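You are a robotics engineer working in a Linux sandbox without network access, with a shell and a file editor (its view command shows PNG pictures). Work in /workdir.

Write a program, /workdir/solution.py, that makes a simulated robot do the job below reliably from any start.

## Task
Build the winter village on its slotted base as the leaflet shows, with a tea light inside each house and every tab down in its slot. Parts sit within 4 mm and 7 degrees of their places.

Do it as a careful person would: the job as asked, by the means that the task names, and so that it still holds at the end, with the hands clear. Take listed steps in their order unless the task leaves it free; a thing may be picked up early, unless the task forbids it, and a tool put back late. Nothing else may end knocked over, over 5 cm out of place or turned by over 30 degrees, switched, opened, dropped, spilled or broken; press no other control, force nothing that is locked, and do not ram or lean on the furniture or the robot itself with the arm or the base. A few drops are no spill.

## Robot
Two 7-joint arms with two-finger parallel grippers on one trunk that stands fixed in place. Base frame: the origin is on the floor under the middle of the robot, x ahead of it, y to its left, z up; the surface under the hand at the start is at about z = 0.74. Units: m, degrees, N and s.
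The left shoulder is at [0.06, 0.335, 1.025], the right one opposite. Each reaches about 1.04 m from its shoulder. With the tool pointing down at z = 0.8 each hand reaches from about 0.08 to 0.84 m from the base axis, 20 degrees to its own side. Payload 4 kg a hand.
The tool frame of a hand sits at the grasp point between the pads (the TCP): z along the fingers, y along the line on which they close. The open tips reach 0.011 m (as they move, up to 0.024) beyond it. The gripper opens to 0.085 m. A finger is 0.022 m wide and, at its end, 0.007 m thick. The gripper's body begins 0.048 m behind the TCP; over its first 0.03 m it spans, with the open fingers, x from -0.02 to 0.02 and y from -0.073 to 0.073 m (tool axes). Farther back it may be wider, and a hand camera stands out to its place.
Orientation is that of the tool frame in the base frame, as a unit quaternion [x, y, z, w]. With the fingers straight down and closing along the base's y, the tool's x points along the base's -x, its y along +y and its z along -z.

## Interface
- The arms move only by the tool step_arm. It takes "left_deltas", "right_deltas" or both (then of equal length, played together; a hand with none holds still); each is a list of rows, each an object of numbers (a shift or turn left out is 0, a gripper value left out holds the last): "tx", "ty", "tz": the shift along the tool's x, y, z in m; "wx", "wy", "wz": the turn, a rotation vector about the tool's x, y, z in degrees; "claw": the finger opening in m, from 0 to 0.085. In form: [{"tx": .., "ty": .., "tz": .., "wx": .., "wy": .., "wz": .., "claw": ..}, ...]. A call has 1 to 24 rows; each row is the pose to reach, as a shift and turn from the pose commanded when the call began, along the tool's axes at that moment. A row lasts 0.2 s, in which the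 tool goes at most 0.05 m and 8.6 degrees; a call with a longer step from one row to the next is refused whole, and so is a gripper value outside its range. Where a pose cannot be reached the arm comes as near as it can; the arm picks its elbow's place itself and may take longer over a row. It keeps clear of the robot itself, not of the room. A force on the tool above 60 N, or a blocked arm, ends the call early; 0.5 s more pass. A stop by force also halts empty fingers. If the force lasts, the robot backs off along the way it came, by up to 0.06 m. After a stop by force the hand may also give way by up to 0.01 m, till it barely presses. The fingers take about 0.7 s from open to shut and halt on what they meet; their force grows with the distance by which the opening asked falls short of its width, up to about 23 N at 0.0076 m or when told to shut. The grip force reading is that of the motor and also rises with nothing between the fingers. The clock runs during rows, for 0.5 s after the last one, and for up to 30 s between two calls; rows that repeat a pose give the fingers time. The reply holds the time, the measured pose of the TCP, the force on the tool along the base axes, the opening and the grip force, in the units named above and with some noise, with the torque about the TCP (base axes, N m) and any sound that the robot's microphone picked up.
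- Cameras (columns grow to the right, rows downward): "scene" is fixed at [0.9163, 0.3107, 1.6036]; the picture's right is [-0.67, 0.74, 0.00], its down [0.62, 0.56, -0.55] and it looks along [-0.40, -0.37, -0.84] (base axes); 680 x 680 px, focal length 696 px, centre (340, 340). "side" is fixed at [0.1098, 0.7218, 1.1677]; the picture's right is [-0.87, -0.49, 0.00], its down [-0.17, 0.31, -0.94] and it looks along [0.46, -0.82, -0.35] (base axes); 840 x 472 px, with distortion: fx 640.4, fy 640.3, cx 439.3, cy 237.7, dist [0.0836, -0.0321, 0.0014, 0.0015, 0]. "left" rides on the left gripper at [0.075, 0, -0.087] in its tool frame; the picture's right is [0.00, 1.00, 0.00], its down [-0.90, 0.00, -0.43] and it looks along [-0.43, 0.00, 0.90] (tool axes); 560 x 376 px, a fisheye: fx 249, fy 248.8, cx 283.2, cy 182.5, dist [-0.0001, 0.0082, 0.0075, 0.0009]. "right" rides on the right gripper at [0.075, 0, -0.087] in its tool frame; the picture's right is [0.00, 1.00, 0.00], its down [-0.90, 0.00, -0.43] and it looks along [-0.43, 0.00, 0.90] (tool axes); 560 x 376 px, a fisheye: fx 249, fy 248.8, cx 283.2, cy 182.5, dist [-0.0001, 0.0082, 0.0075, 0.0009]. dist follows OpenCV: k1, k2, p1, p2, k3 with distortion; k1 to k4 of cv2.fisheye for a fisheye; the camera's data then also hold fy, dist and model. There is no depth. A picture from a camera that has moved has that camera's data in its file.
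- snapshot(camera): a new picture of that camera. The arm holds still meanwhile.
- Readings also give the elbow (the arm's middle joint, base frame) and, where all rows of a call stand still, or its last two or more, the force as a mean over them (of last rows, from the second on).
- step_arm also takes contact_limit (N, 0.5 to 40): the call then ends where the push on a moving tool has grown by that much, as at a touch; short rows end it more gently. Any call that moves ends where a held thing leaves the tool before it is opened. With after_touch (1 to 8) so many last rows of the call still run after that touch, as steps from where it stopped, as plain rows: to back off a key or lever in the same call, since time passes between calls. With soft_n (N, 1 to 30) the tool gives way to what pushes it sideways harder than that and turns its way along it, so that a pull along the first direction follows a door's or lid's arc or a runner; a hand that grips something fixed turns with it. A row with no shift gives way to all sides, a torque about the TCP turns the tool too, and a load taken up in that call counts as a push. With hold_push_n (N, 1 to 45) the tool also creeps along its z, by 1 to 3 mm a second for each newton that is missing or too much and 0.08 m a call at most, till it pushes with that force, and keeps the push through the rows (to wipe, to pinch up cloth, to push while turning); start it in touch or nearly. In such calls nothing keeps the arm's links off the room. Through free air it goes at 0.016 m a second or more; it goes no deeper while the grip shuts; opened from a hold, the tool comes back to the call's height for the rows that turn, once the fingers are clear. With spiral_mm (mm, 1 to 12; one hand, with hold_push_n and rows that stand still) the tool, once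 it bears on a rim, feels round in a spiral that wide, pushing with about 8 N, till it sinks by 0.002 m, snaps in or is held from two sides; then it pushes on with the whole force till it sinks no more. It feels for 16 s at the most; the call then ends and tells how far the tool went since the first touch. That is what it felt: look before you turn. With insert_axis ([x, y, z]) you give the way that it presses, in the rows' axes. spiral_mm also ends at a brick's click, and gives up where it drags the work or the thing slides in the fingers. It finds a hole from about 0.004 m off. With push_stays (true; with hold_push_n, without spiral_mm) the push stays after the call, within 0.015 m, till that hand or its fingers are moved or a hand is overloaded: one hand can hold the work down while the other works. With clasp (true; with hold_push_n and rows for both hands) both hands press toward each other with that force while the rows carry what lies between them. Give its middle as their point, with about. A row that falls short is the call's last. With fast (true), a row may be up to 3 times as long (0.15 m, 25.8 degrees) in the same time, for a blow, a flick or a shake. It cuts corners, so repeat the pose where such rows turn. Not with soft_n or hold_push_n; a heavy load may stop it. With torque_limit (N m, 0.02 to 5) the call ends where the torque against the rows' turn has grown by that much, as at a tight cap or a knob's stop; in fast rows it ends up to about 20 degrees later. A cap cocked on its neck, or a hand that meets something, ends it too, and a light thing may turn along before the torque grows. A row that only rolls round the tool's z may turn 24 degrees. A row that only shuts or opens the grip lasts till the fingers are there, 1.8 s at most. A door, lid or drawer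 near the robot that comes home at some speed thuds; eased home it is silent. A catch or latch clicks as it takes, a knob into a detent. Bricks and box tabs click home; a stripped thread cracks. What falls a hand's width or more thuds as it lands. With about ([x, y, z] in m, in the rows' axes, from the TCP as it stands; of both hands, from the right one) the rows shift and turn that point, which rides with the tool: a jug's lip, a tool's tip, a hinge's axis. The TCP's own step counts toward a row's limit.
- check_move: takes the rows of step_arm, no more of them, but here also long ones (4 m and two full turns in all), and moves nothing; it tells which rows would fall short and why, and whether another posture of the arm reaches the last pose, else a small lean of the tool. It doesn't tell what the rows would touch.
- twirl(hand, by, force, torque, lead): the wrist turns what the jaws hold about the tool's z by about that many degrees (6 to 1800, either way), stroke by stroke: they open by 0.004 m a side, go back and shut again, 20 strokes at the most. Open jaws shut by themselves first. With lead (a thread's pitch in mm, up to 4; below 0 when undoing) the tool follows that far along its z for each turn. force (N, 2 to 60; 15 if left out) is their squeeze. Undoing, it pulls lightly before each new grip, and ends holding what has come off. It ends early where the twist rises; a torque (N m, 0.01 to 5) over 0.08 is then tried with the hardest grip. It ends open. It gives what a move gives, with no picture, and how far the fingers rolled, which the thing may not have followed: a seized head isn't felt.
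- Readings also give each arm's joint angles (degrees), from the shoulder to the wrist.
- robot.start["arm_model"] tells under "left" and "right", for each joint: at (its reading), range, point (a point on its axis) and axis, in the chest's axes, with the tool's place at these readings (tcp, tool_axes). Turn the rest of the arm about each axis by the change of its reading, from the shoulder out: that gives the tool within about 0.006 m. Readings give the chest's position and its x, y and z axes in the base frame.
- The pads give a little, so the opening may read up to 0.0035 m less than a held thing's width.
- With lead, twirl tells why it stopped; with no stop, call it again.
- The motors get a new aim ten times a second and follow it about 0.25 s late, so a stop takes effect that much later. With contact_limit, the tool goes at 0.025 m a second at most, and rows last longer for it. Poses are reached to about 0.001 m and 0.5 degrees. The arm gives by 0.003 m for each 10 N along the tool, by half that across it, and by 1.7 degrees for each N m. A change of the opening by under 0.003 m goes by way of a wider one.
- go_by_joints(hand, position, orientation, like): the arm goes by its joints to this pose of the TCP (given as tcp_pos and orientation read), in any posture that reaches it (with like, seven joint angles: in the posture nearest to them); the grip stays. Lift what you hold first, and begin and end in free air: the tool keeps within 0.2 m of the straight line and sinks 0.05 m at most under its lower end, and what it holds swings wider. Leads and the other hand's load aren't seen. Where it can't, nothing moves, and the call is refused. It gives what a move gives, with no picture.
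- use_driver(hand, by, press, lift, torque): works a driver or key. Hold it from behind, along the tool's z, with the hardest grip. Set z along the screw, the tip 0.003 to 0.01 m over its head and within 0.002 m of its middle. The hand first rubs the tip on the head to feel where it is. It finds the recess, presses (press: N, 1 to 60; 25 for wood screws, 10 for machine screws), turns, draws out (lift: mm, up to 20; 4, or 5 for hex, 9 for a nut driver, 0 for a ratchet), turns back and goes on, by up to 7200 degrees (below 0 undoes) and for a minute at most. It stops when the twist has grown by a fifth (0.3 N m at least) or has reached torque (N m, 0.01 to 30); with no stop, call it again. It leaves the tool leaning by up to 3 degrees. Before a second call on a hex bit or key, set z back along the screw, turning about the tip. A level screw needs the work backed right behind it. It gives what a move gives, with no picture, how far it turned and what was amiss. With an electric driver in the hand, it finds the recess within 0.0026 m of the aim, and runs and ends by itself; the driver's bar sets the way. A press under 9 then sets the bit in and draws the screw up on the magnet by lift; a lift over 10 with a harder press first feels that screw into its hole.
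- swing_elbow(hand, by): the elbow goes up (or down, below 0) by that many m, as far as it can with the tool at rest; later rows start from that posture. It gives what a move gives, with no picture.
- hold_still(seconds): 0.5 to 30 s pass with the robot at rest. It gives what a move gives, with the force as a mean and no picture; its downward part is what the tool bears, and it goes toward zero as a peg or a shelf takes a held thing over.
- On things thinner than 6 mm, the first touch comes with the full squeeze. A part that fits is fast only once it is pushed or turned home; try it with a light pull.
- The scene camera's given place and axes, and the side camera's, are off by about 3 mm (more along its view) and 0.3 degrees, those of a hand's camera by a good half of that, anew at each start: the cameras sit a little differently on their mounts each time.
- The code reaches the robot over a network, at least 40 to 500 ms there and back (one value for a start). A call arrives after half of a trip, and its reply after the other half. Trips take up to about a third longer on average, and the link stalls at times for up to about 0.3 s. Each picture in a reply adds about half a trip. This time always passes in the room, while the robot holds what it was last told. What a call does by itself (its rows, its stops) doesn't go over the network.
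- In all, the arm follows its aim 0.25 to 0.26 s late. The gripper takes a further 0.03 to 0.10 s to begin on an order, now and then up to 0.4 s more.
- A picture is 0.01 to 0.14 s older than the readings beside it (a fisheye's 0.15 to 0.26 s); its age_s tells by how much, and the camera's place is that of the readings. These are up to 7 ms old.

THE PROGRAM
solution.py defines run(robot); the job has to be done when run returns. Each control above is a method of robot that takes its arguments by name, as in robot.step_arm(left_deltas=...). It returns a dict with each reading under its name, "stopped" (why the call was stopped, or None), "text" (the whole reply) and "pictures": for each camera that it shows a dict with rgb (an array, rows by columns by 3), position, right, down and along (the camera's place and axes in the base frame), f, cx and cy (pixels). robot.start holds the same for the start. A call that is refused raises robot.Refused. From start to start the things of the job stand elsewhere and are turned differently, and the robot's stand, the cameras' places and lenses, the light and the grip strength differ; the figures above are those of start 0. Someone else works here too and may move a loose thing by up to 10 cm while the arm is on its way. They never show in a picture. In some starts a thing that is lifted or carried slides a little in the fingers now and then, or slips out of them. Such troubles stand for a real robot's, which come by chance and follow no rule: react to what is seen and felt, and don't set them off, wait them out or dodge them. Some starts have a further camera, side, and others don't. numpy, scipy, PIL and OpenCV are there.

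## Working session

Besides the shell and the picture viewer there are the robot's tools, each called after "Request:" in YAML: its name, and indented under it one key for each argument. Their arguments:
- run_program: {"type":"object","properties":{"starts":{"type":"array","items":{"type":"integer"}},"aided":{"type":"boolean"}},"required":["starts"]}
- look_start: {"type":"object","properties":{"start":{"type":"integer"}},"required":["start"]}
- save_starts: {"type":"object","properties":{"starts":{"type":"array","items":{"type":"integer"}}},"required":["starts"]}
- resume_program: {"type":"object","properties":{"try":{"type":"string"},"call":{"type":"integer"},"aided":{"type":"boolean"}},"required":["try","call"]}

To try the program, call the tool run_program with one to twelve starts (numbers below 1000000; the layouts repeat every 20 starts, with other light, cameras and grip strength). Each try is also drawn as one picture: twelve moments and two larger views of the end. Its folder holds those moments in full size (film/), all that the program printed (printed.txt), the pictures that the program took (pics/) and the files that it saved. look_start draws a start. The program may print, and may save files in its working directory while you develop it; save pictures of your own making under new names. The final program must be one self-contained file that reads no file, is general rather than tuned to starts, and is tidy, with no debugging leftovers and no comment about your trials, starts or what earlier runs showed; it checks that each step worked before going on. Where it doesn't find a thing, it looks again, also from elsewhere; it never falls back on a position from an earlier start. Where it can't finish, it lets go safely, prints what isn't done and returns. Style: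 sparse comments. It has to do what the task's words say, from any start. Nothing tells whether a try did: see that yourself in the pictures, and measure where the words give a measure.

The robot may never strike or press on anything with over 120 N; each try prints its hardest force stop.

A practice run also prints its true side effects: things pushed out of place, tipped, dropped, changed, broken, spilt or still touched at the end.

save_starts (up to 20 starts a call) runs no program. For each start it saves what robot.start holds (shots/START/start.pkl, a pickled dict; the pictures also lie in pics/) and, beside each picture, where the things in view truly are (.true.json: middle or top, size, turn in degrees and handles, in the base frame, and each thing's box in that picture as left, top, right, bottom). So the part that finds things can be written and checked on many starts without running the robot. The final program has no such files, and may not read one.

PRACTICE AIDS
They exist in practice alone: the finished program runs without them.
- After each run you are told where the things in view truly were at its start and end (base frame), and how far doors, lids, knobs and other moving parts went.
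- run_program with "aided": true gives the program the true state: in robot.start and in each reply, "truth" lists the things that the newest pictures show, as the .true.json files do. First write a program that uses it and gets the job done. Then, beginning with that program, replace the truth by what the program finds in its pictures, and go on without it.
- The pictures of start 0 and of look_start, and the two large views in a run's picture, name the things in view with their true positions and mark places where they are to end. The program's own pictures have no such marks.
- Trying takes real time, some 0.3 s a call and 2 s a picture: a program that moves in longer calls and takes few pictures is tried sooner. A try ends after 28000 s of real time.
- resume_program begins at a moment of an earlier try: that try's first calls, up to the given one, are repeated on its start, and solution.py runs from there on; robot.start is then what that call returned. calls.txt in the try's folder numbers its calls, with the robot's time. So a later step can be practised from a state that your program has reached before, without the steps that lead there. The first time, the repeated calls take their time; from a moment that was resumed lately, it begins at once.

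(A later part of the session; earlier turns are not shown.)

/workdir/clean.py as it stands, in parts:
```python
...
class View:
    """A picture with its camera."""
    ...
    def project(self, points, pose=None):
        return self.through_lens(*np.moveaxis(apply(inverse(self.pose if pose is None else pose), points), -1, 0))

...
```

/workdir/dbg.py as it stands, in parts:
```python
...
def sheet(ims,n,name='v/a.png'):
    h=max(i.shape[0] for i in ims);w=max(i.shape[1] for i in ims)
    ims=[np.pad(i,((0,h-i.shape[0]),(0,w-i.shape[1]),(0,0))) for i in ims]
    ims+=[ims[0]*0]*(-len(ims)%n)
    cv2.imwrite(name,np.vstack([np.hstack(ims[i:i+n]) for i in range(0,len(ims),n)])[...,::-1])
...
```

```bash
cd /workdir && grep -n "TRIES\|ROUNDS" src/*.py && cat src/c_arm.py
```

```text
src/d_bench.py:7:TRIES, ROUNDS = 5, 7
src/e_job.py:319:        for _ in range(TRIES):
src/e_job.py:348:        for _ in range(ROUNDS):
src/x_drag.py:12:ROUNDS = 2
src/x_ride.py:23:ROUNDS = 2


# ---------------------------------------------------------------- moving

UPPER_ARM, FOREARM = 0.421, 0.314


def tool_pose(x, y, z, yaw, tilt_x=0.0, tilt_y=0.0):
    return shift(x, y, z) @ turn(tilt_x, tilt_y) @ turn(z=yaw) @ turn(y=180)


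def eased(rows):
    """Fractions of a move that would take so many rows at full speed, starting and ending gently."""
    for n in range(1, 1000):
        speeds = np.minimum(np.minimum(np.arange(1, n + 1), np.arange(n, 0, -1) - 0.6) / 3, 1)
        if speeds.sum() >= rows:
            return speeds.cumsum() / speeds.sum()


class Hand:
    def __init__(self, robot, name, readings):
        self.robot, self.name, self.readings = robot, name, readings
        self.side = 1 if name == "left" else -1
        self.shoulder = np.add(readings["chest position"], robot.start["arm_model"][name]["point"][1])
        self.aim, self.mount = self.pose, np.eye(4)
        self.part = self.hold = self.mate = None
        self.width, self.failed = 0.0, []

    @property
    def pose(self):
        pose = shift(*self.readings[f"{self.name}_tcp_pos"])
        pose[:3, :3] = Rotation.from_quat(self.readings[f"{self.name}_orientation"]).as_matrix()
        return pose

    @property
    def opening(self):
        return float(np.clip(self.readings[f"{self.name}_opening"], 0, 0.085))

    @property
    def force(self):
        return self.readings[f"{self.name}_contact_force"]

    @property
    def body(self):
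        return Body(gripper_shape(round(self.opening / MM)), self.pose)

    @property
    def grip(self):
        return Grip(inverse(self.hold), self.width)

    @contextmanager
    def attempt(self, pose, weight=1):
        """Makes the hand shy of a pose at which it runs into trouble."""
        try:
            yield
        except Trouble:
            self.failed += [pose] * weight
            raise

    def state(self, pose):
        """The arguments of tool_pose, with the yaw unwound into this wrist's range."""
        x, up = pose[:3, 0], -pose[:3, 2]
        level = x[:2] - up[:2] * x[2] / (1 + up[2] + 1e-9)
        yaw = np.degrees(np.arctan2(-level[1], -level[0]))
        tilt = unit(np.array([-up[1], up[0]])) * angle_between(up, UP)
        return np.array([*pose[:3, 3], self.side * ((self.side * yaw + 20) % 360 - 20), *tilt])

    def strain(self, pose, height=0.0):
        """How awkward a pose is for the arm, also when raised to a height; infinite if out of reach."""
        wrist = pose[:3, 3] - 0.31 * pose[:3, 2] - self.shoulder
        spans = length(np.array([wrist, wrist + UP * max(height - pose[2, 3], 0)]))
        stretch, tilt = abs(spans - 0.492).max(), angle_between(pose[:3, 2], -UP)
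        failures = sum(abs(pose - failed).max() < 0.3 and length((pose - failed)[:3, 3]) < 0.04
                       for failed in self.failed)
        if stretch > 0.23 or tilt > 95 or wrist[0] < 0.05 or failures > 2:
            return np.inf
        # The wrist's bend and roll follow from the forearm's direction, with the elbow up and a little out.
        along, share = wrist / spans[0], (spans[0] ** 2 + FOREARM ** 2 - UPPER_ARM ** 2) / (2 * spans[0] * FOREARM)
        elbow = unit(unit(UP - along * along[2]) + 0.27 * self.side * np.array([-along[1], along[0], 0]))
        x, y, z = (along * share - elbow * np.sqrt(1 - share ** 2)) @ pose[:3, :3]
        roll = abs(np.degrees(np.arctan2(y, x)))
        if roll > 140 - 0.6 * tilt or not -0.2 < z < 0.92:
            return np.inf
        return max(stretch - 0.19, 0) * 40 + (roll / 105) ** 2 + tilt / 20 + failures ** 2

    def rows(self, poses, claw=None):
        rows = []
        for step in inverse(self.aim) @ np.array(poses):
            row = dict(zip(("tx", "ty", "tz", "wx", "wy", "wz"), np.r_[step[:3, 3], rotvec(step)].tolist()))
            rows.append(row if claw is None else dict(row, claw=float(min(claw, 0.085))))
        return {f"{self.name}_deltas": rows}

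    def path(self, waypoints, step, angle=8.0, spacing=eased):
        legs, start = [], self.state(self.aim)
        for end in map(self.state, waypoints):
            change = end - start
            rows = max(length(change[:3]) / step, (abs(change[3]) + length(change[4:])) / angle)
            if rows > 0.002:
                legs.append([tool_pose(*(start + change * share)) for share in spacing(rows)])
            start = end
        return legs

    def can_follow(self, *waypoints):
        legs = self.path(waypoints, 0.5, 100, lambda rows: np.linspace(0, 1, int(rows) + 2)[1:])
        try:
            reply = self.robot.check_move(**self.rows(sum(legs, [self.aim])))
        except self.robot.Refused:
            return False
        return not any("fall short" in key for key in reply)

    def take(self, reply):
        self.readings.update(reply)
        stopped = reply["stopped"] or ""
        if stopped or any("out of reach" in key for key in reply):
            self.aim = self.pose
        self.check_load()
        self.mate.check_load()
        return stopped

    def check_load(self):
        if self.part:
            self.part.pose = self.pose @ self.hold
            if self.opening < min(self.width - 0.0015, 0.7 * self.width):
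                part, self.part = self.part, None
                raise Trouble(f"the {part.kind.name} slipped out of the fingers")

    def play(self, poses, claw=None, **options):
        """One call of step_arm; returns why it was stopped, if it was."""
        rows, self.aim = self.rows(poses, claw), poses[-1]
        return self.take(self.robot.step_arm(**rows, **options))

    def move(self, *waypoints, step=0.045, claw=None, rest=1):
        calls = [[]]
        for leg in self.path(waypoints, step) + [[waypoints[-1]] * rest]:
            if len(calls[-1]) + len(leg) > 24 >= len(leg):
                calls.append([])
            for pose in leg:
                if len(calls[-1]) == 24:
                    calls.append([])
                calls[-1].append(pose)
        for poses in calls:
            stopped = self.play(poses, claw)
            if stopped or length((self.pose - poses[-1])[:3, 3]) > 0.02 or self.aim is not poses[-1]:
                self.aim = self.pose
                raise Trouble(f"the {self.name} arm did not get there: {stopped or 'out of reach'}")

    def swing(self, pose):
        """Goes by the joints, if possible into a posture with the elbow up and out."""
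        goal = dict(hand=self.name, position=pose[:3, 3].tolist(),
                    orientation=Rotation.from_matrix(pose[:3, :3]).as_quat().tolist())
        for posture in dict(like=[-25.0, 20.0, -35.0, 90.0, 12.0, 78.0, 160 - self.side * self.state(pose)[3]]), {}:
            with suppress(self.robot.Refused):
                reply, self.aim = self.robot.go_by_joints(**goal, **posture), pose
                if not self.take(reply):
                    return
        raise Trouble(f"the {self.name} arm finds no way to where it is needed")

    def settle(self, target, point, tolerance=0.0004):
        """Trims the pose until a point that rides with the tool is where the target has it."""
        for _ in range(4):
            error = apply(target, point) - apply(self.pose, point)
            if length(error[:2]) < tolerance and abs(error[2]) < 2 * tolerance:
                return
            self.play([shift(*0.8 * error) @ self.aim] * 2)

    def feel(self, way, limit, step=0.002):
        """Goes along a way until the push has grown by limit; tells whether it did."""
        count = int(np.ceil(length(way) / step))
        poses = [shift(*(way * (k + 1) / count)) @ self.aim for k in range(count)]
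        return any(self.play(poses[k:k + 24], contact_limit=limit) for k in range(0, count, 24))

    def wiggle(self, centre):
        """Presses down while circling round a pose, giving way to any push from the side."""
        give = 0.25 * np.clip(self.force[:2], -4, 4)
        ways = np.vstack([circle(0.7, *give, 6), circle(1.3, *give, 8), np.zeros((2, 2))])
        self.play([shift(*way * MM) @ centre for way in ways], hold_push_n=8)
        self.aim = self.pose

    def spiral(self, centre):
        self.play([centre])
        self.play([self.aim] * 10, hold_push_n=9, spiral_mm=3, insert_axis=(-UP @ self.aim[:3, :3]).tolist())
        self.aim = self.pose

    def grasp(self, part, grip):
        # The tips advance as they shut, so on the ground they first go only as far as the part needs.
        for claw in [max(grip.width - 0.009, 0)] * grip.flush + [0]:
            self.play([self.aim] * 2, claw=claw)
            if abs(self.opening - grip.width) > min(0.004, 0.6 * grip.width):
                raise Trouble(f"the fingers did not close on the {part.kind.name}")
        # The pads centre and square the part; only its offset in their plane remains.
        pads = shift(z=0.015)
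        offset = inverse(self.pose @ pads) @ part.pose @ grip.pose @ pads
        self.hold = pads @ shift(offset[0, 3], 0, offset[2, 3]) @ turn(y=rotvec(offset)[1]) @ inverse(grip.pose @ pads)
        self.part, self.width = part, grip.width

    def release(self):
        self.part = None
        self.play([self.aim] * 2, claw=self.opening + 0.008)


# ---------------------------------------------------------------- gripping

class Grip:
    """A pose of the tool on a part. Flush finger tips may touch what the part lies on."""

    def __init__(self, pose, width, cost=0.0, flush=False):
        self.pose, self.width, self.cost, self.flush = pose, width, cost, flush

    def tool(self, part_pose):
        """The tool's pose; nearly upright flush fingers are levelled so that both reach the ground."""
        tips = part_pose @ self.pose @ shift(z=0.02)
        if self.flush and angle_between(tips[:3, 2], -UP) < 5:
            tips = tool_pose(*tips[:3, 3], np.degrees(np.arctan2(-tips[1, 0], -tips[0, 0])))
        return tips @ shift(z=-0.02)


def grip_at(tips, width, *details):
    return Grip(tips @ turn(y=180) @ shift(z=-tip_reach(width)), width, *details)


@lru_cache(maxsize=None)
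def top_grips(kind):
    """The grips from above by which a part can be set in its place."""
    grips, leans = [], range(-42, 43, 7)
    if kind.form == "card":
        pad = ground_grid(np.arange(-10, 11, 2), np.arange(1, 30, 2), 0).reshape(-1, 3)[:, [0, 2, 1]] * MM
        for offset, depth, lean in product(range(-16, 17, 4), (40, 25, 20, 15, 11), leans):
            tips = shift(offset * MM, 0, kind.height - depth * MM) @ turn(y=lean)
            area = 4 * (outline_distance(kind.outline, apply(tips, pad)[:, ::2] / MM) < 0).sum()
            if area > 70:
                cost = abs(lean) / 14 + abs(offset) / 16 + max(300 / area, 1) + abs(1 - 25 / depth) - 1
                grips += [grip_at(tips @ turn(z=yaw), 0.003, cost) for yaw in (0, 180)]
    elif kind.form == "roof":
        for yaw, depth, lean in product(range(0, 360, 90), (14, 11), leans):
            tips = shift(z=kind.height - depth * MM) @ turn(z=yaw) @ turn(y=lean)
            grips.append(grip_at(tips, 0.014, abs(lean) / 14 + (14 - depth) / 4 + 0.3 * (yaw % 180 == 0)))
    else:
        for yaw, height, lean in product(range(0, 360, 15), (7.5, 10), leans):
            tips = shift(z=height * MM) @ turn(z=yaw) @ turn(y=lean) @ shift(x=-8 * MM * np.sin(np.radians(lean)))
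            grips.append(grip_at(tips, 0.036, abs(lean) / 10 + (height - 7.5) / 3))
    return grips


def pinches(kind, frame, depths):
    """Grips from all round the y of a frame that meet the part on opposite sides."""
    for angle in range(0, 360, 18):
        approach = shift(*kind.middle) @ frame @ turn(y=angle)
        points = apply(inverse(approach), kind.shape.rims) / MM
        for offset in range(-42, 43, 7):
            core, pad, around = (points[abs(points[:, 0] - offset) < half] for half in (8, 11, 13))
            if not len(core) or np.ptp(around[:, 1]) > min(np.ptp(core[:, 1]) + 1, 74):
                continue
            low, high = pad[:, 1].min(), pad[:, 1].max()
            sides = [pad[abs(pad[:, 1] - y) < 0.4, ::2] for y in (low, high)]
            for depth in depths:
                tip = min(side[:, 1].max() for side in sides) - depth
                a, b = (side[side[:, 1] > tip] for side in sides)
                skew = length(a[:, None] - b).min() / (high - low)
                if skew < 0.12:
                    patch = max(length(np.ptp(side, axis=0)) for side in (a, b))
                    cost = 6 / depth + 6 / (patch + 1) + length(a.mean(0) + b.mean(0)) / 50 + 20 * skew
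                    tips = approach @ shift(offset * MM, (low + high) / 2 * MM, tip * MM)
                    yield from (grip_at(tips @ turn(z=yaw), (high - low) * MM, cost, depth < 4) for yaw in (0, 180))


@lru_cache(maxsize=None)
def other_grips(kind):
    """Grips for taking a part up however it lies, to be passed to the other hand."""
    if kind.form == "card":
        ways = [(np.eye(4), (12, 18))] + [(turn(y=yaw) @ turn(z=90), (3, 6, 11)) for yaw in range(0, 180, 10)]
    elif kind.form == "roof":
        ways = [(turn(z=yaw), (8, 14, 22)) for yaw in (0, 90)]
    else:
        ways = [(turn(z=yaw), (7, 12)) for yaw in np.arange(0, 180, 22.5)]
    return [grip for way in ways for grip in pinches(kind, *way) if kind.form == "card" or grip.width > 0.01]
```

```bash
cd /workdir && cat src/d_bench.py; cat dbg.py | head -40
```

```text
# ---------------------------------------------------------------- the bench

FAINT, LIKE, SURE = 0.3, 0.5, 0.72
APPROACH = 0.034
TRIES, ROUNDS = 5, 7
SEARCHED = np.stack([ground_grid(np.arange(-0.26, 0.3, 0.006), np.arange(-0.6, 0.6, 0.006), z)
                     for z in (-0.016, -0.005, 0.006, 0.022, 0.04, 0.062, 0.085)], 2)
OVER_BASE = (abs(SEARCHED - 0.05 * UP) < (0.07, 0.15, 0.05)).all(-1)


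def nearest(views, point, count):
    return sorted((view for view in views if view.sees(point[None], [])[0]),
                  key=lambda view: length(view.eye - point))[:count]


def peaks(shares, count):
    points, shares = SEARCHED.reshape(-1, 3), np.maximum(shares, 0).ravel()
    for _ in range(count):
        if shares.max() > 0.06:
            peak = points[shares.argmax()]
            around = (length(points - peak) < 0.035) * shares ** 4
            yield around @ points / around.sum()
            shares[length((points - peak)[:, :2]) < 0.045] = 0


def distinct(parts, spacing):
    kept = []
    for part in parts:
        if all(length(part.centre - other.centre) > spacing for other in kept):
            kept.append(part)
    return kept


class Bench:
    """What is known of the things on the table, and how the hands get about over them."""

    def __init__(self, robot):
        readings = dict(robot.start)
        self.robot, self.hands = robot, [Hand(robot, name, readings) for name in ("left", "right")]
        self.base, self.mat, self.table = Body(base_shape()), Body(mat_shape()), Body(table_shape())
        self.leaflet, self.scenery = Body(leaflet_shape()), 0.0
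        self.steps, self.parts, self.last_seen, self.moving = leaflet_steps(), [], {}, None
        self.hands[0].mate, self.hands[1].mate = self.hands[::-1]

    @property
    def holder(self):
        return next((hand for hand in self.hands if hand.part), None)

    def bodies(self, *without):
        return [body for body in [self.base, self.mat] + self.parts if body not in without]

    def missing(self):
        kinds = [kind for kind, _ in self.steps]
        for part in self.parts:
            kinds.remove(part.kind)
        return kinds

    def open_steps(self):
        return [(kind, place) for kind, place in self.steps if not any(part.place is place for part in self.parts)]

    def spares(self, kind):
        return [part for part in self.parts if part.kind is kind and part.place is None]

    def forget(self, part):
        self.parts.remove(part)
        self.last_seen[part.kind], part.place = part.centre, None

    def ceiling(self):
        return max(body.skin[:, 2].max() for body in self.bodies(*(hand.part for hand in self.hands))) + 0.015

    def raised(self, hand, pose):
        """The pose, lifted till the hand and its load are over everything."""
        points = gripper_shape(10).skin
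        if hand.part:
            points = np.vstack([points, apply(hand.hold, hand.part.shape.skin)])
        ceiling = max(self.ceiling(), self.base.pose[2, 3] + 0.09)
        return shift(z=max(ceiling - apply(pose, points)[:, 2].min(), 0)) @ pose

    def travel(self, hand, target, claw=None):
        """Goes up, across and down; failing that by way of an easy posture, or else by the joints."""
        start, end = self.raised(hand, hand.aim), self.raised(hand, target)
        x, y, z, yaw, *tilt = hand.state(start)
        detours = [tool_pose(x, y, z, 165 * hand.side, *tilt), tool_pose(x, y, z, yaw)]
        for route in [[]] + [[self.raised(hand, detour)] for detour in detours]:
            if hand.can_follow(start, *route, end, target):
                return hand.move(start, *route, end, target, claw=claw, rest=4)
        high = placed_at(start, (x, y, max(z, self.ceiling() + 0.17)))
        aside = shift(y=hand.side * max(0.15 - hand.side * y, 0)) @ high
        hand.move(high, aside if hand.can_follow(high, aside) else high)
        with hand.attempt(target, 3):
            hand.swing(shift(z=0.05) @ end)
        hand.move(end, target, claw=claw, rest=4)

    def rest_pose(self, hand, aside=0.0):
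        y = max(hand.side * self.mat.pose[1, 3] + 0.40, aside)
        return tool_pose(0.42, hand.side * y, self.mat.pose[2, 3] + 0.2, 90 * hand.side, -30 * hand.side)

    def go(self, hand, target, claw=None):
        """Travels to a pose once the other hand is out of the way."""
        other = hand.mate
        needed = max(other.side * pose[1, 3] for pose in (hand.aim, target, target @ shift(z=-0.25))) + 0.28
        if other.side * other.aim[1, 3] < needed - 0.01:
            self.travel(other, self.rest_pose(other, needed))
        self.travel(hand, target, claw)

    def look(self, hand):
        """A picture from a hand, white-balanced on the base and the mat."""
        view = View(self.robot.snapshot(camera=hand.name)["pictures"][hand.name], hand)
        if length((hand.pose - hand.aim)[:3, 3]) > 0.0025 or length(rotvec(inverse(hand.pose) @ hand.aim)) > 0.8:
            hand.aim = hand.pose
        whites = [np.full((3, 3), 210.0)]
        for body, colour, shade in ((self.base, WHITE, 1.0), (self.mat, SLATE, (0.365, 0.413, 0.414))):
            points = apply(body.pose, body.shape.faces[body.shape.face_colours == colour, 0])
            points = points[view.sees(points, self.bodies() + [hand.mate.body])]
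            whites.append(view.rgb[view.cell(view.project(points))] / shade + 0.1)
        whites = np.vstack(whites)
        return view.develop(np.median(whites / whites[:, 1:2], 0) * np.median(whites[:, 1]))

    def look_from(self, hand, pose, claw=None):
        self.go(hand, pose, claw)
        return self.look(hand)

    def stations(self, hand, point):
        """Tool poses over everything from which the hand's camera has a point in view, with their costs."""
        for yaw, tilt in product(range(30, 241, 30), ((0, 0), (22, 0), (-22, 0), (0, 22), (0, -22))):
            pose = self.raised(hand, tool_pose(*point + 0.07 * UP, yaw * hand.side, *tilt))
            camera = pose @ CAMERA
            for across in (-36, -18, 0, 18, 36):
                ray = (camera @ turn(x=12) @ turn(y=across))[:3, 2]
                way = point - camera[:3, 3]
                station = shift(*way - ray * way[2] / ray[2]) @ pose
                change = hand.state(station) - hand.state(hand.aim)
                cost = hand.strain(station) + 8 * length(change[:3]) + abs(change[3]) / 90
                clear = all(self.leaflet.distance(apply(station, [-back * UP]), room) >= room
                            for back, room in ((0, 0.07), (0.11, 0.12)))
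                if clear and cost < np.inf:
                    yield station, cost

    def look_at(self, hand, body, count=2):
        """Pictures of a body from the sides that show it best."""
        points, normals = body.shape.faces[::1 + len(body.shape.faces) // 50].transpose(1, 0, 2)
        points, normals = apply(body.pose, points), normals @ body.pose[:3, :3].T
        middle, others, options, views = points.mean(0), self.bodies(body, self.mat), [], []
        for station, cost in self.stations(hand, middle):
            eye = apply(station, CAMERA[:3, 3])
            shown = np.clip(2.5 * normals @ unit(eye - middle) - 0.3, 0, 1) * in_sight(eye, points, others)
            options.append([(0.01 + shown.mean()) / length(eye - middle) * 0.87 ** cost, station, unit(eye - middle)])
        for _ in options[:count + 3]:
            _, station, side = max(options, key=lambda option: option[0])
            with suppress(Trouble), hand.attempt(station):
                views.append(self.look_from(hand, station, 0.085))
            if len(views) == count:
                return views
            for option in options:
                option[0] *= min(angle_between(side, option[2]) / 45, 1)
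        raise Trouble(f"the {hand.name} hand cannot get a view")

    def hand_near(self, point):
        return min(self.hands, key=lambda hand: min((cost for _, cost in self.stations(hand, point)), default=np.inf))

    def over_mat(self, hand, x, y, z, yaw, tilt_x=0.0, tilt_y=0.0):
        """A tool pose over the kit, given for the left hand and mirrored for the right."""
        return tool_pose(*apply(self.mat.pose, (x, hand.side * y, z)), hand.side * yaw, hand.side * tilt_x, tilt_y)

    def find_kit(self):
        hands = {hand.name: hand for hand in self.hands}
        found = [find_base(self.base.shape, View(picture, hands.get(name)))
                 for name, picture in self.robot.start["pictures"].items()]
        for hand in self.hands:
            hand.swing(tool_pose(0.42, 0.36 * hand.side, TABLE_TOP + 0.32, 90 * hand.side))
        for hand, x in product(self.hands, (0.45, 0.6)):
            if max(score for _, score in found) < LIKE:
                home = hand.aim
                hand.move(tool_pose(x, 0.12 * hand.side, TABLE_TOP + 0.34, 180 * hand.side))
                picture = self.robot.snapshot(camera=hand.name)["pictures"][hand.name]
                found.append(find_base(self.base.shape, View(picture, hand)))
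                hand.move(home)
        pose, score = max(found, key=lambda f: f[1])
        if score < LIKE:
            raise Trouble("the base is nowhere to be seen")
        self.base.pose = self.mat.pose = self.table.pose = pose

    def calibrate(self, hand):
        stations = [(0, 0.07, 0.10, 90, -25), (0.01, 0.03, 0.05, 90), (-0.01, 0.02, 0.06, 180),
                    (-0.03, 0.02, 0.10, 200, 0, -20), (0, -0.02, 0.05, 265)]
        self.go(hand, self.over_mat(hand, *stations[0]), 0.085)
        views = [self.look(hand)]
        for station in stations[1:]:
            hand.move(self.over_mat(hand, *station), rest=4)
            views.append(self.look(hand))
        pose, hand.mount = calibrate(self.base, views)
        if likeness(self.base.shape, pose[None], views, [])[0] < LIKE:
            raise Trouble(f"the {hand.name} camera does not show the base")
        self.base.pose = self.mat.pose = self.table.pose = pose
        return views

    def riding(self, pose):
        """Tells whether the base, at this pose, has ridden up on one of its stops."""
        return (pose - self.mat.pose)[2, 3] > 0.0015

    def find_base_again(self, views):
        """Follows the base with what stands on it; if it has gone beyond its stops, so has the mat."""
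        def merit(pose):
            return likeness(shape, pose[None], views, others)[0] + 0.04 * (pose is poses[0])
        shape, others = self.base.shape, self.bodies(self.base)
        level = self.mat.pose if self.riding(self.base.pose) else self.base.pose
        poses = [refine(shape, level @ shift(x, y), views, others, [4, 4, 0.02, 0.005, 0.005, 1.5], reaches=(9, 4, 2))
                 for x, y in product((0, -0.009, 0.009), repeat=2)]
        level = max(poses, key=merit)
        tilted = [refine(shape, pose, views, others, [4, 4, 4, 2, 2, 1.5], reaches=(12, 9, 4, 2))
                  for pose in (level, self.base.pose)]
        self.base.pose = max([level, *filter(self.riding, tilted)], key=merit)
        if length((self.base.pose - self.mat.pose)[:3, 3]) > 0.005 and not self.riding(self.base.pose):
            for body in [*filter(self.racked, self.parts), self.mat]:
                body.pose = self.base.pose @ inverse(self.mat.pose) @ body.pose
        for part in self.parts:
            if part.place is not None:
                part.pose = self.base.pose @ part.place

    def find_leaflet(self, views):
        foot = self.mat.pose @ on_base(0, 0, -BASE_HEIGHT - MAT_HEIGHT, 0)
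        poses = foot @ twist(list(product(range(140, 290, 8), range(-120, 121, 30), [0], [0], [0], range(-24, 25, 3))))
        pose = poses[likeness(self.leaflet.shape, poses, views, every=3).argmax()]
        self.leaflet.pose = refine(self.leaflet.shape, pose, views, self.bodies(), [5, 15, 0.1, 0.01, 0.01, 2])

    def survey(self, hand):
        stations = [(-0.10, 0.05, 0.2, 200), (0.05, 0.10, 0.19, 180), (0.08, 0.29, 0.17, 180), (-0.13, 0.29, 0.18, 50)]
        return [self.look_from(hand, self.over_mat(hand, *station), 0.085) for station in stations]

    def rack_poses(self, reach):
        """For each empty rack, the poses of a card that stands in it up to reach mm off its middle."""
        trials = twist([(x, 0, 0, lean, 0, 0) for x in range(-reach, reach + 1, 2) for lean in range(-4, 5, 2)])
        racks = [self.mat.pose @ on_base(x, y, -BASE_HEIGHT, 90) for x, y in RACKS]
        return [rack @ trials for rack in racks if all(length((rack - p.pose)[:3, 3]) > 0.02 for p in self.parts)]

    def find_racked(self, views):
        kinds, racks = [kind for kind in self.missing() if kind.form == "card"], self.rack_poses(4)
        near = [nearest(views, poses[0, :3, 3], 4) for poses in racks]
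        scores = {kind: np.array([likeness(kind.shape, *rack) for rack in zip(racks, near)]) for kind in set(kinds)}
        table = np.array([scores[kind] for kind in kinds])
        found = {rack: Part(kinds[k], racks[rack][table[k, rack].argmax()])
                 for k, rack in zip(*linear_sum_assignment(-table.max(2)))}
        self.parts += found.values()
        for rack, part in found.items():
            if self.update(part, near[rack]) < FAINT - 0.12:
                self.parts.remove(part)

    def racked(self, part):
        local = inverse(self.mat.pose) @ part.pose
        return part.kind.form == "card" and local[2, 2] > 0.99 and abs(local[2, 3] + BASE_HEIGHT * MM) < 0.003

    def fills(self, part, place):
        off, middle = inverse(self.base.pose @ place) @ part.pose, part.kind.middle
        square = part.kind.form == "light" or abs(off[1, 1]) > np.cos(np.radians(6))
        return square and angle_between(off[:3, 2], UP) < 6 and length(apply(off, middle) - middle) < 0.0035

    def update(self, part, views):
        """Fits a part to new pictures; returns its likeness."""
        spread = [3, 1, 0.2, 1.5, 0.3, 0.7] if self.racked(part) else [4, 4, 2, 4, 4, 4]
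        part.pose = refine(part.shape, part.pose, views, self.bodies(part), spread, reaches=(4, 2, 2))
        return likeness(part.shape, part.pose[None], views, self.bodies(part))[0]

    def strays(self, views):
        """How much of each colour shows at the searched points without a known thing to account for it."""
        points, known = apply(self.mat.pose, SEARCHED), [self.base, self.leaflet] + self.parts
        votes, seen = 0.0, 0.5
        for view in views:
            clear = length(points - view.eye) < 0.5
            clear[clear] = view.sees(points[clear], known)
            colours = view.unexplained(known)[view.cell(view.project(points))]
            votes += clear[..., None] * np.cbrt(uniform_filter(colours, (5, 5, 1, 1)))
            seen += clear[..., None]
        # The roots favour what all the pictures agree on over what one of them shows strongly.
        return (votes / seen) ** 3 - self.scenery

    def rests(self, part):
        """Tells whether a part could lie as it was fitted; a flat card is set level with what bears it."""
        firm, skin = [self.base, self.mat, self.table], part.skin
        gap = min(body.distance(skin, 0.01) for body in firm)
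        twin = any(length(part.centre - other.centre) < 0.008 for other in self.parts if other.kind is part.kind)
        if twin or gap > 0.003 and part.clear_of(self.parts, 0.003) or not part.clear_of(self.parts, -0.002):
            return False
        if gap < -0.003:
            above = skin[part.shape.skin[:, 2] > TAB * MM]
            return part.pose[2, 2] > 0.85 and min(body.distance(above, 0.01) for body in firm) > -0.002
        if gap < 0.003 and part.kind.form == "card" and abs(part.pose[2, 1]) > 0.95:
            part.pose = shift(z=-gap - 0.0003) @ part.pose
        return True

    def spots(self, kind, strays, count):
        """Where the colours of a part show, each with the middle of that colour on the part."""
        shape = kind.shape
        for colour in sorted(set(shape.face_colours)):
            # On the white base, a white part shows only by its flame, chimney or scarf.
            weight = 1 if colour == kind.colour else 8 * OVER_BASE * (kind.colour == WHITE)
            for peak in peaks(strays[..., colour] * weight, count):
                yield apply(self.mat.pose, peak), shape.faces[shape.face_colours == colour, 0].mean(0)

    def sightings(self, kinds, views, lead=None):
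        """Unknown parts that the pictures may show, the likeliest first; given a lead, only those close to it."""
        strays, found = self.strays(views), []

        def showing(point):
            near = nearest(views, point, 3)
            return near if len(near) > 1 and (not lead or length(point - lead.centre) < 0.06) else None
        for kind in dict.fromkeys(kinds):
            poses, spots = ([lead.pose], [(lead.centre, kind.middle)]) if lead else ([], [])
            for point, pivot in *spots, *self.spots(kind, strays, len(kinds) + 3):
                if near := showing(point):
                    poses += poses_around(kind, point, pivot, near)
            for trials in self.rack_poses(30) if kind.form == "card" else ():
                if near := showing(trials[:, :3, 3].mean(0) + kind.middle):
                    poses.append(trials[likeness(kind.shape, trials, near).argmax()])
            poses += [self.base.pose @ place for wanted, place in self.open_steps() if wanted is kind]
            for pose in poses:
                if near := showing(apply(pose, kind.middle)):
                    found.append(fit(kind, pose, near, self.bodies()))
        for part in found:
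            if part.score > FAINT:
                part.score += 0.1 * self.racked(part) if self.rests(part) else -0.2
            # Other things stand off the mat, where a fair likeness from close by is not enough.
            if lead and part.score < LIKE + 0.1 and part.clear_of(self.bodies(), 0.02):
                part.score -= 0.2
        return sorted((part for part in found if part.score > FAINT), key=lambda part: -part.score)

    def locate(self, hand, part):
        """Looks closely at a part, and around it if it is not in its rack or place."""
        views = self.look_at(hand, part)
        if part.place is not None:
            self.find_base_again(views)
        if self.update(part, views) > LIKE - 0.1:
            if self.racked(part) if part.place is None else self.fills(part, part.place):
                return part
        self.forget(part)
        for found in self.sightings([part.kind], views, part):
            if found.score > LIKE - 0.05:
                self.parts.append(found)
                return found
        raise Trouble(f"the {part.kind.name} is not where it was")

    def leads(self, kind):
        """What resembles a missing part: first around where it last was, then all over the table."""
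        if kind in self.last_seen:
            area = Body(Shape(6).paint(circle(50), 0, 1, WHITE),
                        shift(*self.last_seen[kind][:2], self.base.pose[2, 3] + 0.002))
            with suppress(Trouble):
                views = self.look_at(self.hand_near(area.pose[:3, 3]), area, 3)
                yield from distinct(self.sightings([kind], views), 0.04)[:2]
        views = [view for hand in self.hands for view in self.survey(hand)]
        yield from distinct(self.sightings([kind], views), 0.04)[:4]

    def seek(self, kind):
        best = Part(kind, None)
        for lead in self.leads(kind):
            with suppress(Trouble):
                views = self.look_at(self.hand_near(lead.centre), lead, 3)
                best = max([best] + self.sightings([kind], views, lead), key=lambda part: part.score)
            if best.score > SURE or best.score > LIKE and self.racked(best):
                break
        if best.score > LIKE:
            self.parts.append(best)

    def take_stock(self):
        self.find_kit()
        close, views = [], []
        for hand in self.hands:
            close += self.calibrate(hand)[::2]
            views += self.survey(hand)
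        self.find_leaflet(close + views)
        self.find_racked(views)
        for part in distinct(self.sightings(self.missing(), views), 0.03):
            if part.kind in self.missing() and part.score > SURE - 0.07:
                self.parts.append(part)
        for kind in self.missing():
            self.seek(kind)
        if not self.missing():
            self.scenery = self.strays(views)
from clean import *
SHOW=np.array([(255,255,255),(0,200,200),(0,60,255),(0,110,0),(150,220,130),(130,60,20),(240,200,90),(255,120,0),(80,80,90),(0,0,0)],float)
def overlay(v,bodies,k=3,box=None,cls=False,others=()):
    im=(v.colours@SHOW/(v.colours.sum(-1,keepdims=True)+.01) if cls else v.rgb).clip(0,255).astype(np.uint8)
    im=cv2.resize(im,None,fx=k,fy=k,interpolation=cv2.INTER_CUBIC)
    for b in bodies:
        px,n,sh=(a[0] for a in v.edge_pixels(b.pose[None],b.shape.edges))
        sh=sh>0;sh[sh]=v.sees(apply(b.pose,b.shape.edges[sh,0]),list(bodies)+list(others))
        for p in (px[sh]+.5)*k-.5: cv2.circle(im,tuple(np.round(p).astype(int)),1,(255,0,0),-1)
    if box is not None:
        c,r=box;c=(v.project(np.array(c))+.5)*k;im=cv2.getRectSubPix(im,(2*r*k,2*r*k),tuple(map(float,c)))
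    return im
def sheet(ims,n,name='v/a.png'):
    h=max(i.shape[0] for i in ims);w=max(i.shape[1] for i in ims)
    ims=[np.pad(i,((0,h-i.shape[0]),(0,w-i.shape[1]),(0,0))) for i in ims]
    ims+=[ims[0]*0]*(-len(ims)%n)
    cv2.imwrite(name,np.vstack([np.hstack(ims[i:i+n]) for i in range(0,len(ims),n)])[...,::-1])
import pickle,types
np.set_printoptions(precision=2,suppress=True,linewidth=200)
class Replay:
    """Rebuilds the bench and its views from a run's rec.pkl."""
    def __init__(s,run):
        s.rec=pickle.load(open(f'runs/{run}/rec.pkl','rb'))
        s.robot=types.SimpleNamespace(start=pickle.load(open('shots/0/start.pkl','rb')))
        s.b=(Builder if 'Builder' in globals() else Bench)(s.robot);s.kinds={k.name:k for k,_ in s.b.steps}
    def at(s,i):
        d=s.rec[i];b=s.b;h=[h for h in b.hands if h.name==d['hand']][0]
        for x,(P,o) in ((h,(d['pose'],d['opening'])),(h.mate,d['other'])):
            x.readings.update({x.name+'_tcp_pos':P[:3,3],x.name+'_orientation':Rotation.from_matrix(P[:3,:3]).as_quat(),x.name+'_opening':o});x.aim=P;x.part=None
        h.mount=d['mount'];b.base.pose=d['base'];b.mat.pose=b.table.pose=d['mat'];b.parts=[];b.leaflet.pose=d.get('leaflet') if d.get('leaflet') is not None else b.leaflet.pose
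        for n,P,pl,held in d['parts']:
            p=Part(s.kinds[n],P);p.place=None if pl is None else next(q for _,q in b.steps if np.allclose(q,pl));b.parts.append(p)
            for x in b.hands:
                if x.name in held: x.part=p;x.hold=inverse(x.pose)@P
        s.robot.snapshot=lambda camera:{'pictures':{camera:dict(d['pic'],rgb=cv2.imdecode(d['pic']['rgb'],1))}}
        s.h=h
        return b.look(h)
    def idx(s,why): return [i for i,d in enumerate(s.rec) if d['why']==why]
def things(d):
    T=d['truth']
```

```bash
cd /workdir && ls runs/031_start98/pics | grep png | sort -n | awk '{printf "%s ", $1}' | cut -c1-6000; echo; cat runs/031_start98/pics/$(ls runs/031_start98/pics | grep json | head -1) | cut -c1-600; grep -c snapshot runs/031_start98/calls.txt
```

```text
000_left.png 000_right.png 000_scene.png 000_side.png 007_left.png 009_left.png 012_left.png 014_left.png 017_left.png 021_left.png 024_left.png 028_left.png 032_left.png 036_right.png 038_right.png 041_right.png 043_right.png 046_right.png 053_right.png 056_right.png 060_right.png 064_right.png 068_left.png 072_left.png 085_right.png 086_left.png 094_left.png 103_left.png 107_left.png 111_left.png 114_left.png 127_right.png 128_left.png 136_left.png 149_left.png 152_left.png 155_left.png 159_left.png 171_right.png 172_left.png 180_left.png 189_left.png 193_left.png 197_right.png 200_right.png 217_left.png 218_right.png 225_right.png 237_right.png 240_right.png 246_left.png 249_left.png 262_right.png 263_left.png 271_left.png 286_left.png 291_left.png 294_left.png 297_left.png 310_right.png 311_left.png 319_left.png 330_left.png 335_left.png 338_left.png 341_left.png 353_right.png 354_left.png 361_left.png 370_left.png 374_left.png 377_left.png 380_left.png 395_right.png 396_left.png 403_left.png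 411_left.png 415_left.png 418_left.png 423_left.png 436_right.png 437_left.png 444_left.png 452_left.png 457_left.png 460_right.png 465_right.png 480_right.png 483_right.png 486_right.png 489_right.png 492_right.png 495_right.png 498_right.png 501_right.png 512_left.png 513_right.png 520_right.png 528_right.png 532_right.png 535_right.png 538_right.png 549_left.png 550_right.png 563_right.png 570_right.png 573_right.png 576_left.png 579_left.png 593_right.png 594_left.png 601_left.png 608_left.png 611_left.png 614_left.png 617_left.png 630_right.png 631_left.png 638_left.png 645_left.png 648_left.png 651_right.png 655_right.png 668_left.png 669_right.png 676_right.png 688_right.png 692_right.png 697_left.png 700_left.png 713_right.png 714_left.png 722_left.png 734_left.png 738_left.png 741_left.png 745_left.png 761_left.png 764_left.png 767_left.png 770_left.png 773_left.png 776_left.png 779_left.png 782_left.png 795_left.png 798_left.png 802_left.png 805_left.png 808_left.png 811_left.png 814_left.png 817_left.png 830_left.png 833_left.png 836_left.png 839_left.png 842_left.png 845_left.png 848_left.png 851_left.png 864_left.png 867_left.png 870_left.png 873_left.png 876_left.png 879_left.png 882_left.png 885_left.png 898_left.png 901_left.png 904_right.png 907_right.png 910_left.png 913_left.png 916_left.png 919_left.png 922_left.png 925_left.png 928_left.png 931_left.png 944_left.png 947_left.png 950_left.png 953_left.png 956_left.png 959_left.png 962_left.png 965_left.png 977_left.png 980_left.png 983_left.png 987_left.png 990_left.png 993_left.png 996_left.png 999_left.png 1011_left.png 1014_left.png 1017_left.png 1020_left.png 1023_left.png 1026_left.png 1029_left.png 1033_left.png 1045_left.png 1048_left.png 1051_left.png 1054_left.png 1057_left.png 1060_left.png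 1063_left.png 1066_left.png 1079_left.png 1082_left.png 1085_right.png 1088_right.png 1091_left.png 1094_left.png 1097_left.png 1100_left.png 1103_left.png 1106_left.png 1109_left.png 1112_left.png 1124_left.png 1128_left.png 1131_left.png 1134_left.png 1137_left.png 1140_left.png 1143_left.png 1146_left.png 1158_left.png 1161_left.png 1164_left.png 1167_left.png 1170_left.png 1173_left.png 1176_left.png 1179_left.png 1192_left.png 1195_left.png 1198_left.png 1201_left.png 1204_left.png 1207_left.png 1210_left.png 1213_left.png 1225_left.png 1228_left.png 1231_left.png 1235_left.png 1238_left.png 1241_left.png 1244_left.png 1247_left.png 1259_left.png 1262_left.png 1265_right.png 1268_right.png 1271_left.png 1274_left.png 1277_left.png 1280_left.png 1283_left.png 1286_left.png 1290_left.png 1293_left.png 1305_left.png 1308_left.png 1311_left.png 1314_left.png 1317_left.png 1320_left.png 1323_left.png 1326_left.png 1339_right.png 1340_left.png 1358_left.png 1359_right.png 1380_right.png 1381_left.png 1388_left.png 1400_left.png 1404_left.png 1410_right.png 1413_right.png 1425_left.png 1426_right.png 1434_right.png 1443_right.png 1447_right.png 1450_left.png 1453_left.png 1466_right.png 1467_left.png 1475_left.png 1486_left.png 1490_left.png 1493_left.png 1496_left.png 1499_right.png 1502_right.png 

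{"position": [0.4137, 0.3134, 1.0948], "right": [0.0009, 1.0, 0.001], "down": [0.9025, -0.0012, 0.4306], "along": [0.4306, 0.0005, -0.9025], "f": 249.0, "cx": 283.2, "cy": 182.5, "fy": 248.8, "dist": [-0.0001, 0.0082, 0.0075, 0.0009], "model": "fisheye", "age_s": 0.208}
300
```

```bash
cd /workdir && cat > t_push98.py <<'E'
from dbg import *
import json
def load(f):
    d=json.load(open(f[:-3]+'json'));d['rgb']=cv2.imread(f)[...,::-1];return View(d)
ims=[]
for k in (782,817,851,885,931,965,999,1033,1066,1112,1146,1179,1213,1247,1293,1326):
    v=load(f'runs/031_start98/pics/{k}_left.png')
    X,Y=np.meshgrid(np.arange(0.40,0.64,0.0008),np.arange(0.48,0.24,-0.0008))
    px=v.project(np.stack([X,Y,X*0+0.752],-1)).astype(np.float32)
    im=cv2.remap(np.ascontiguousarray(v.rgb).astype(np.uint8),px[...,0],px[...,1],cv2.INTER_CUBIC)
    im=(255*(im/255.)**0.7).astype(np.uint8)
    cv2.putText(im,str(k),(3,14),0,.5,(255,0,0));ims.append(im)
sheet(ims,4)
E
python3 t_push98.py
```

```text
(no output)
```

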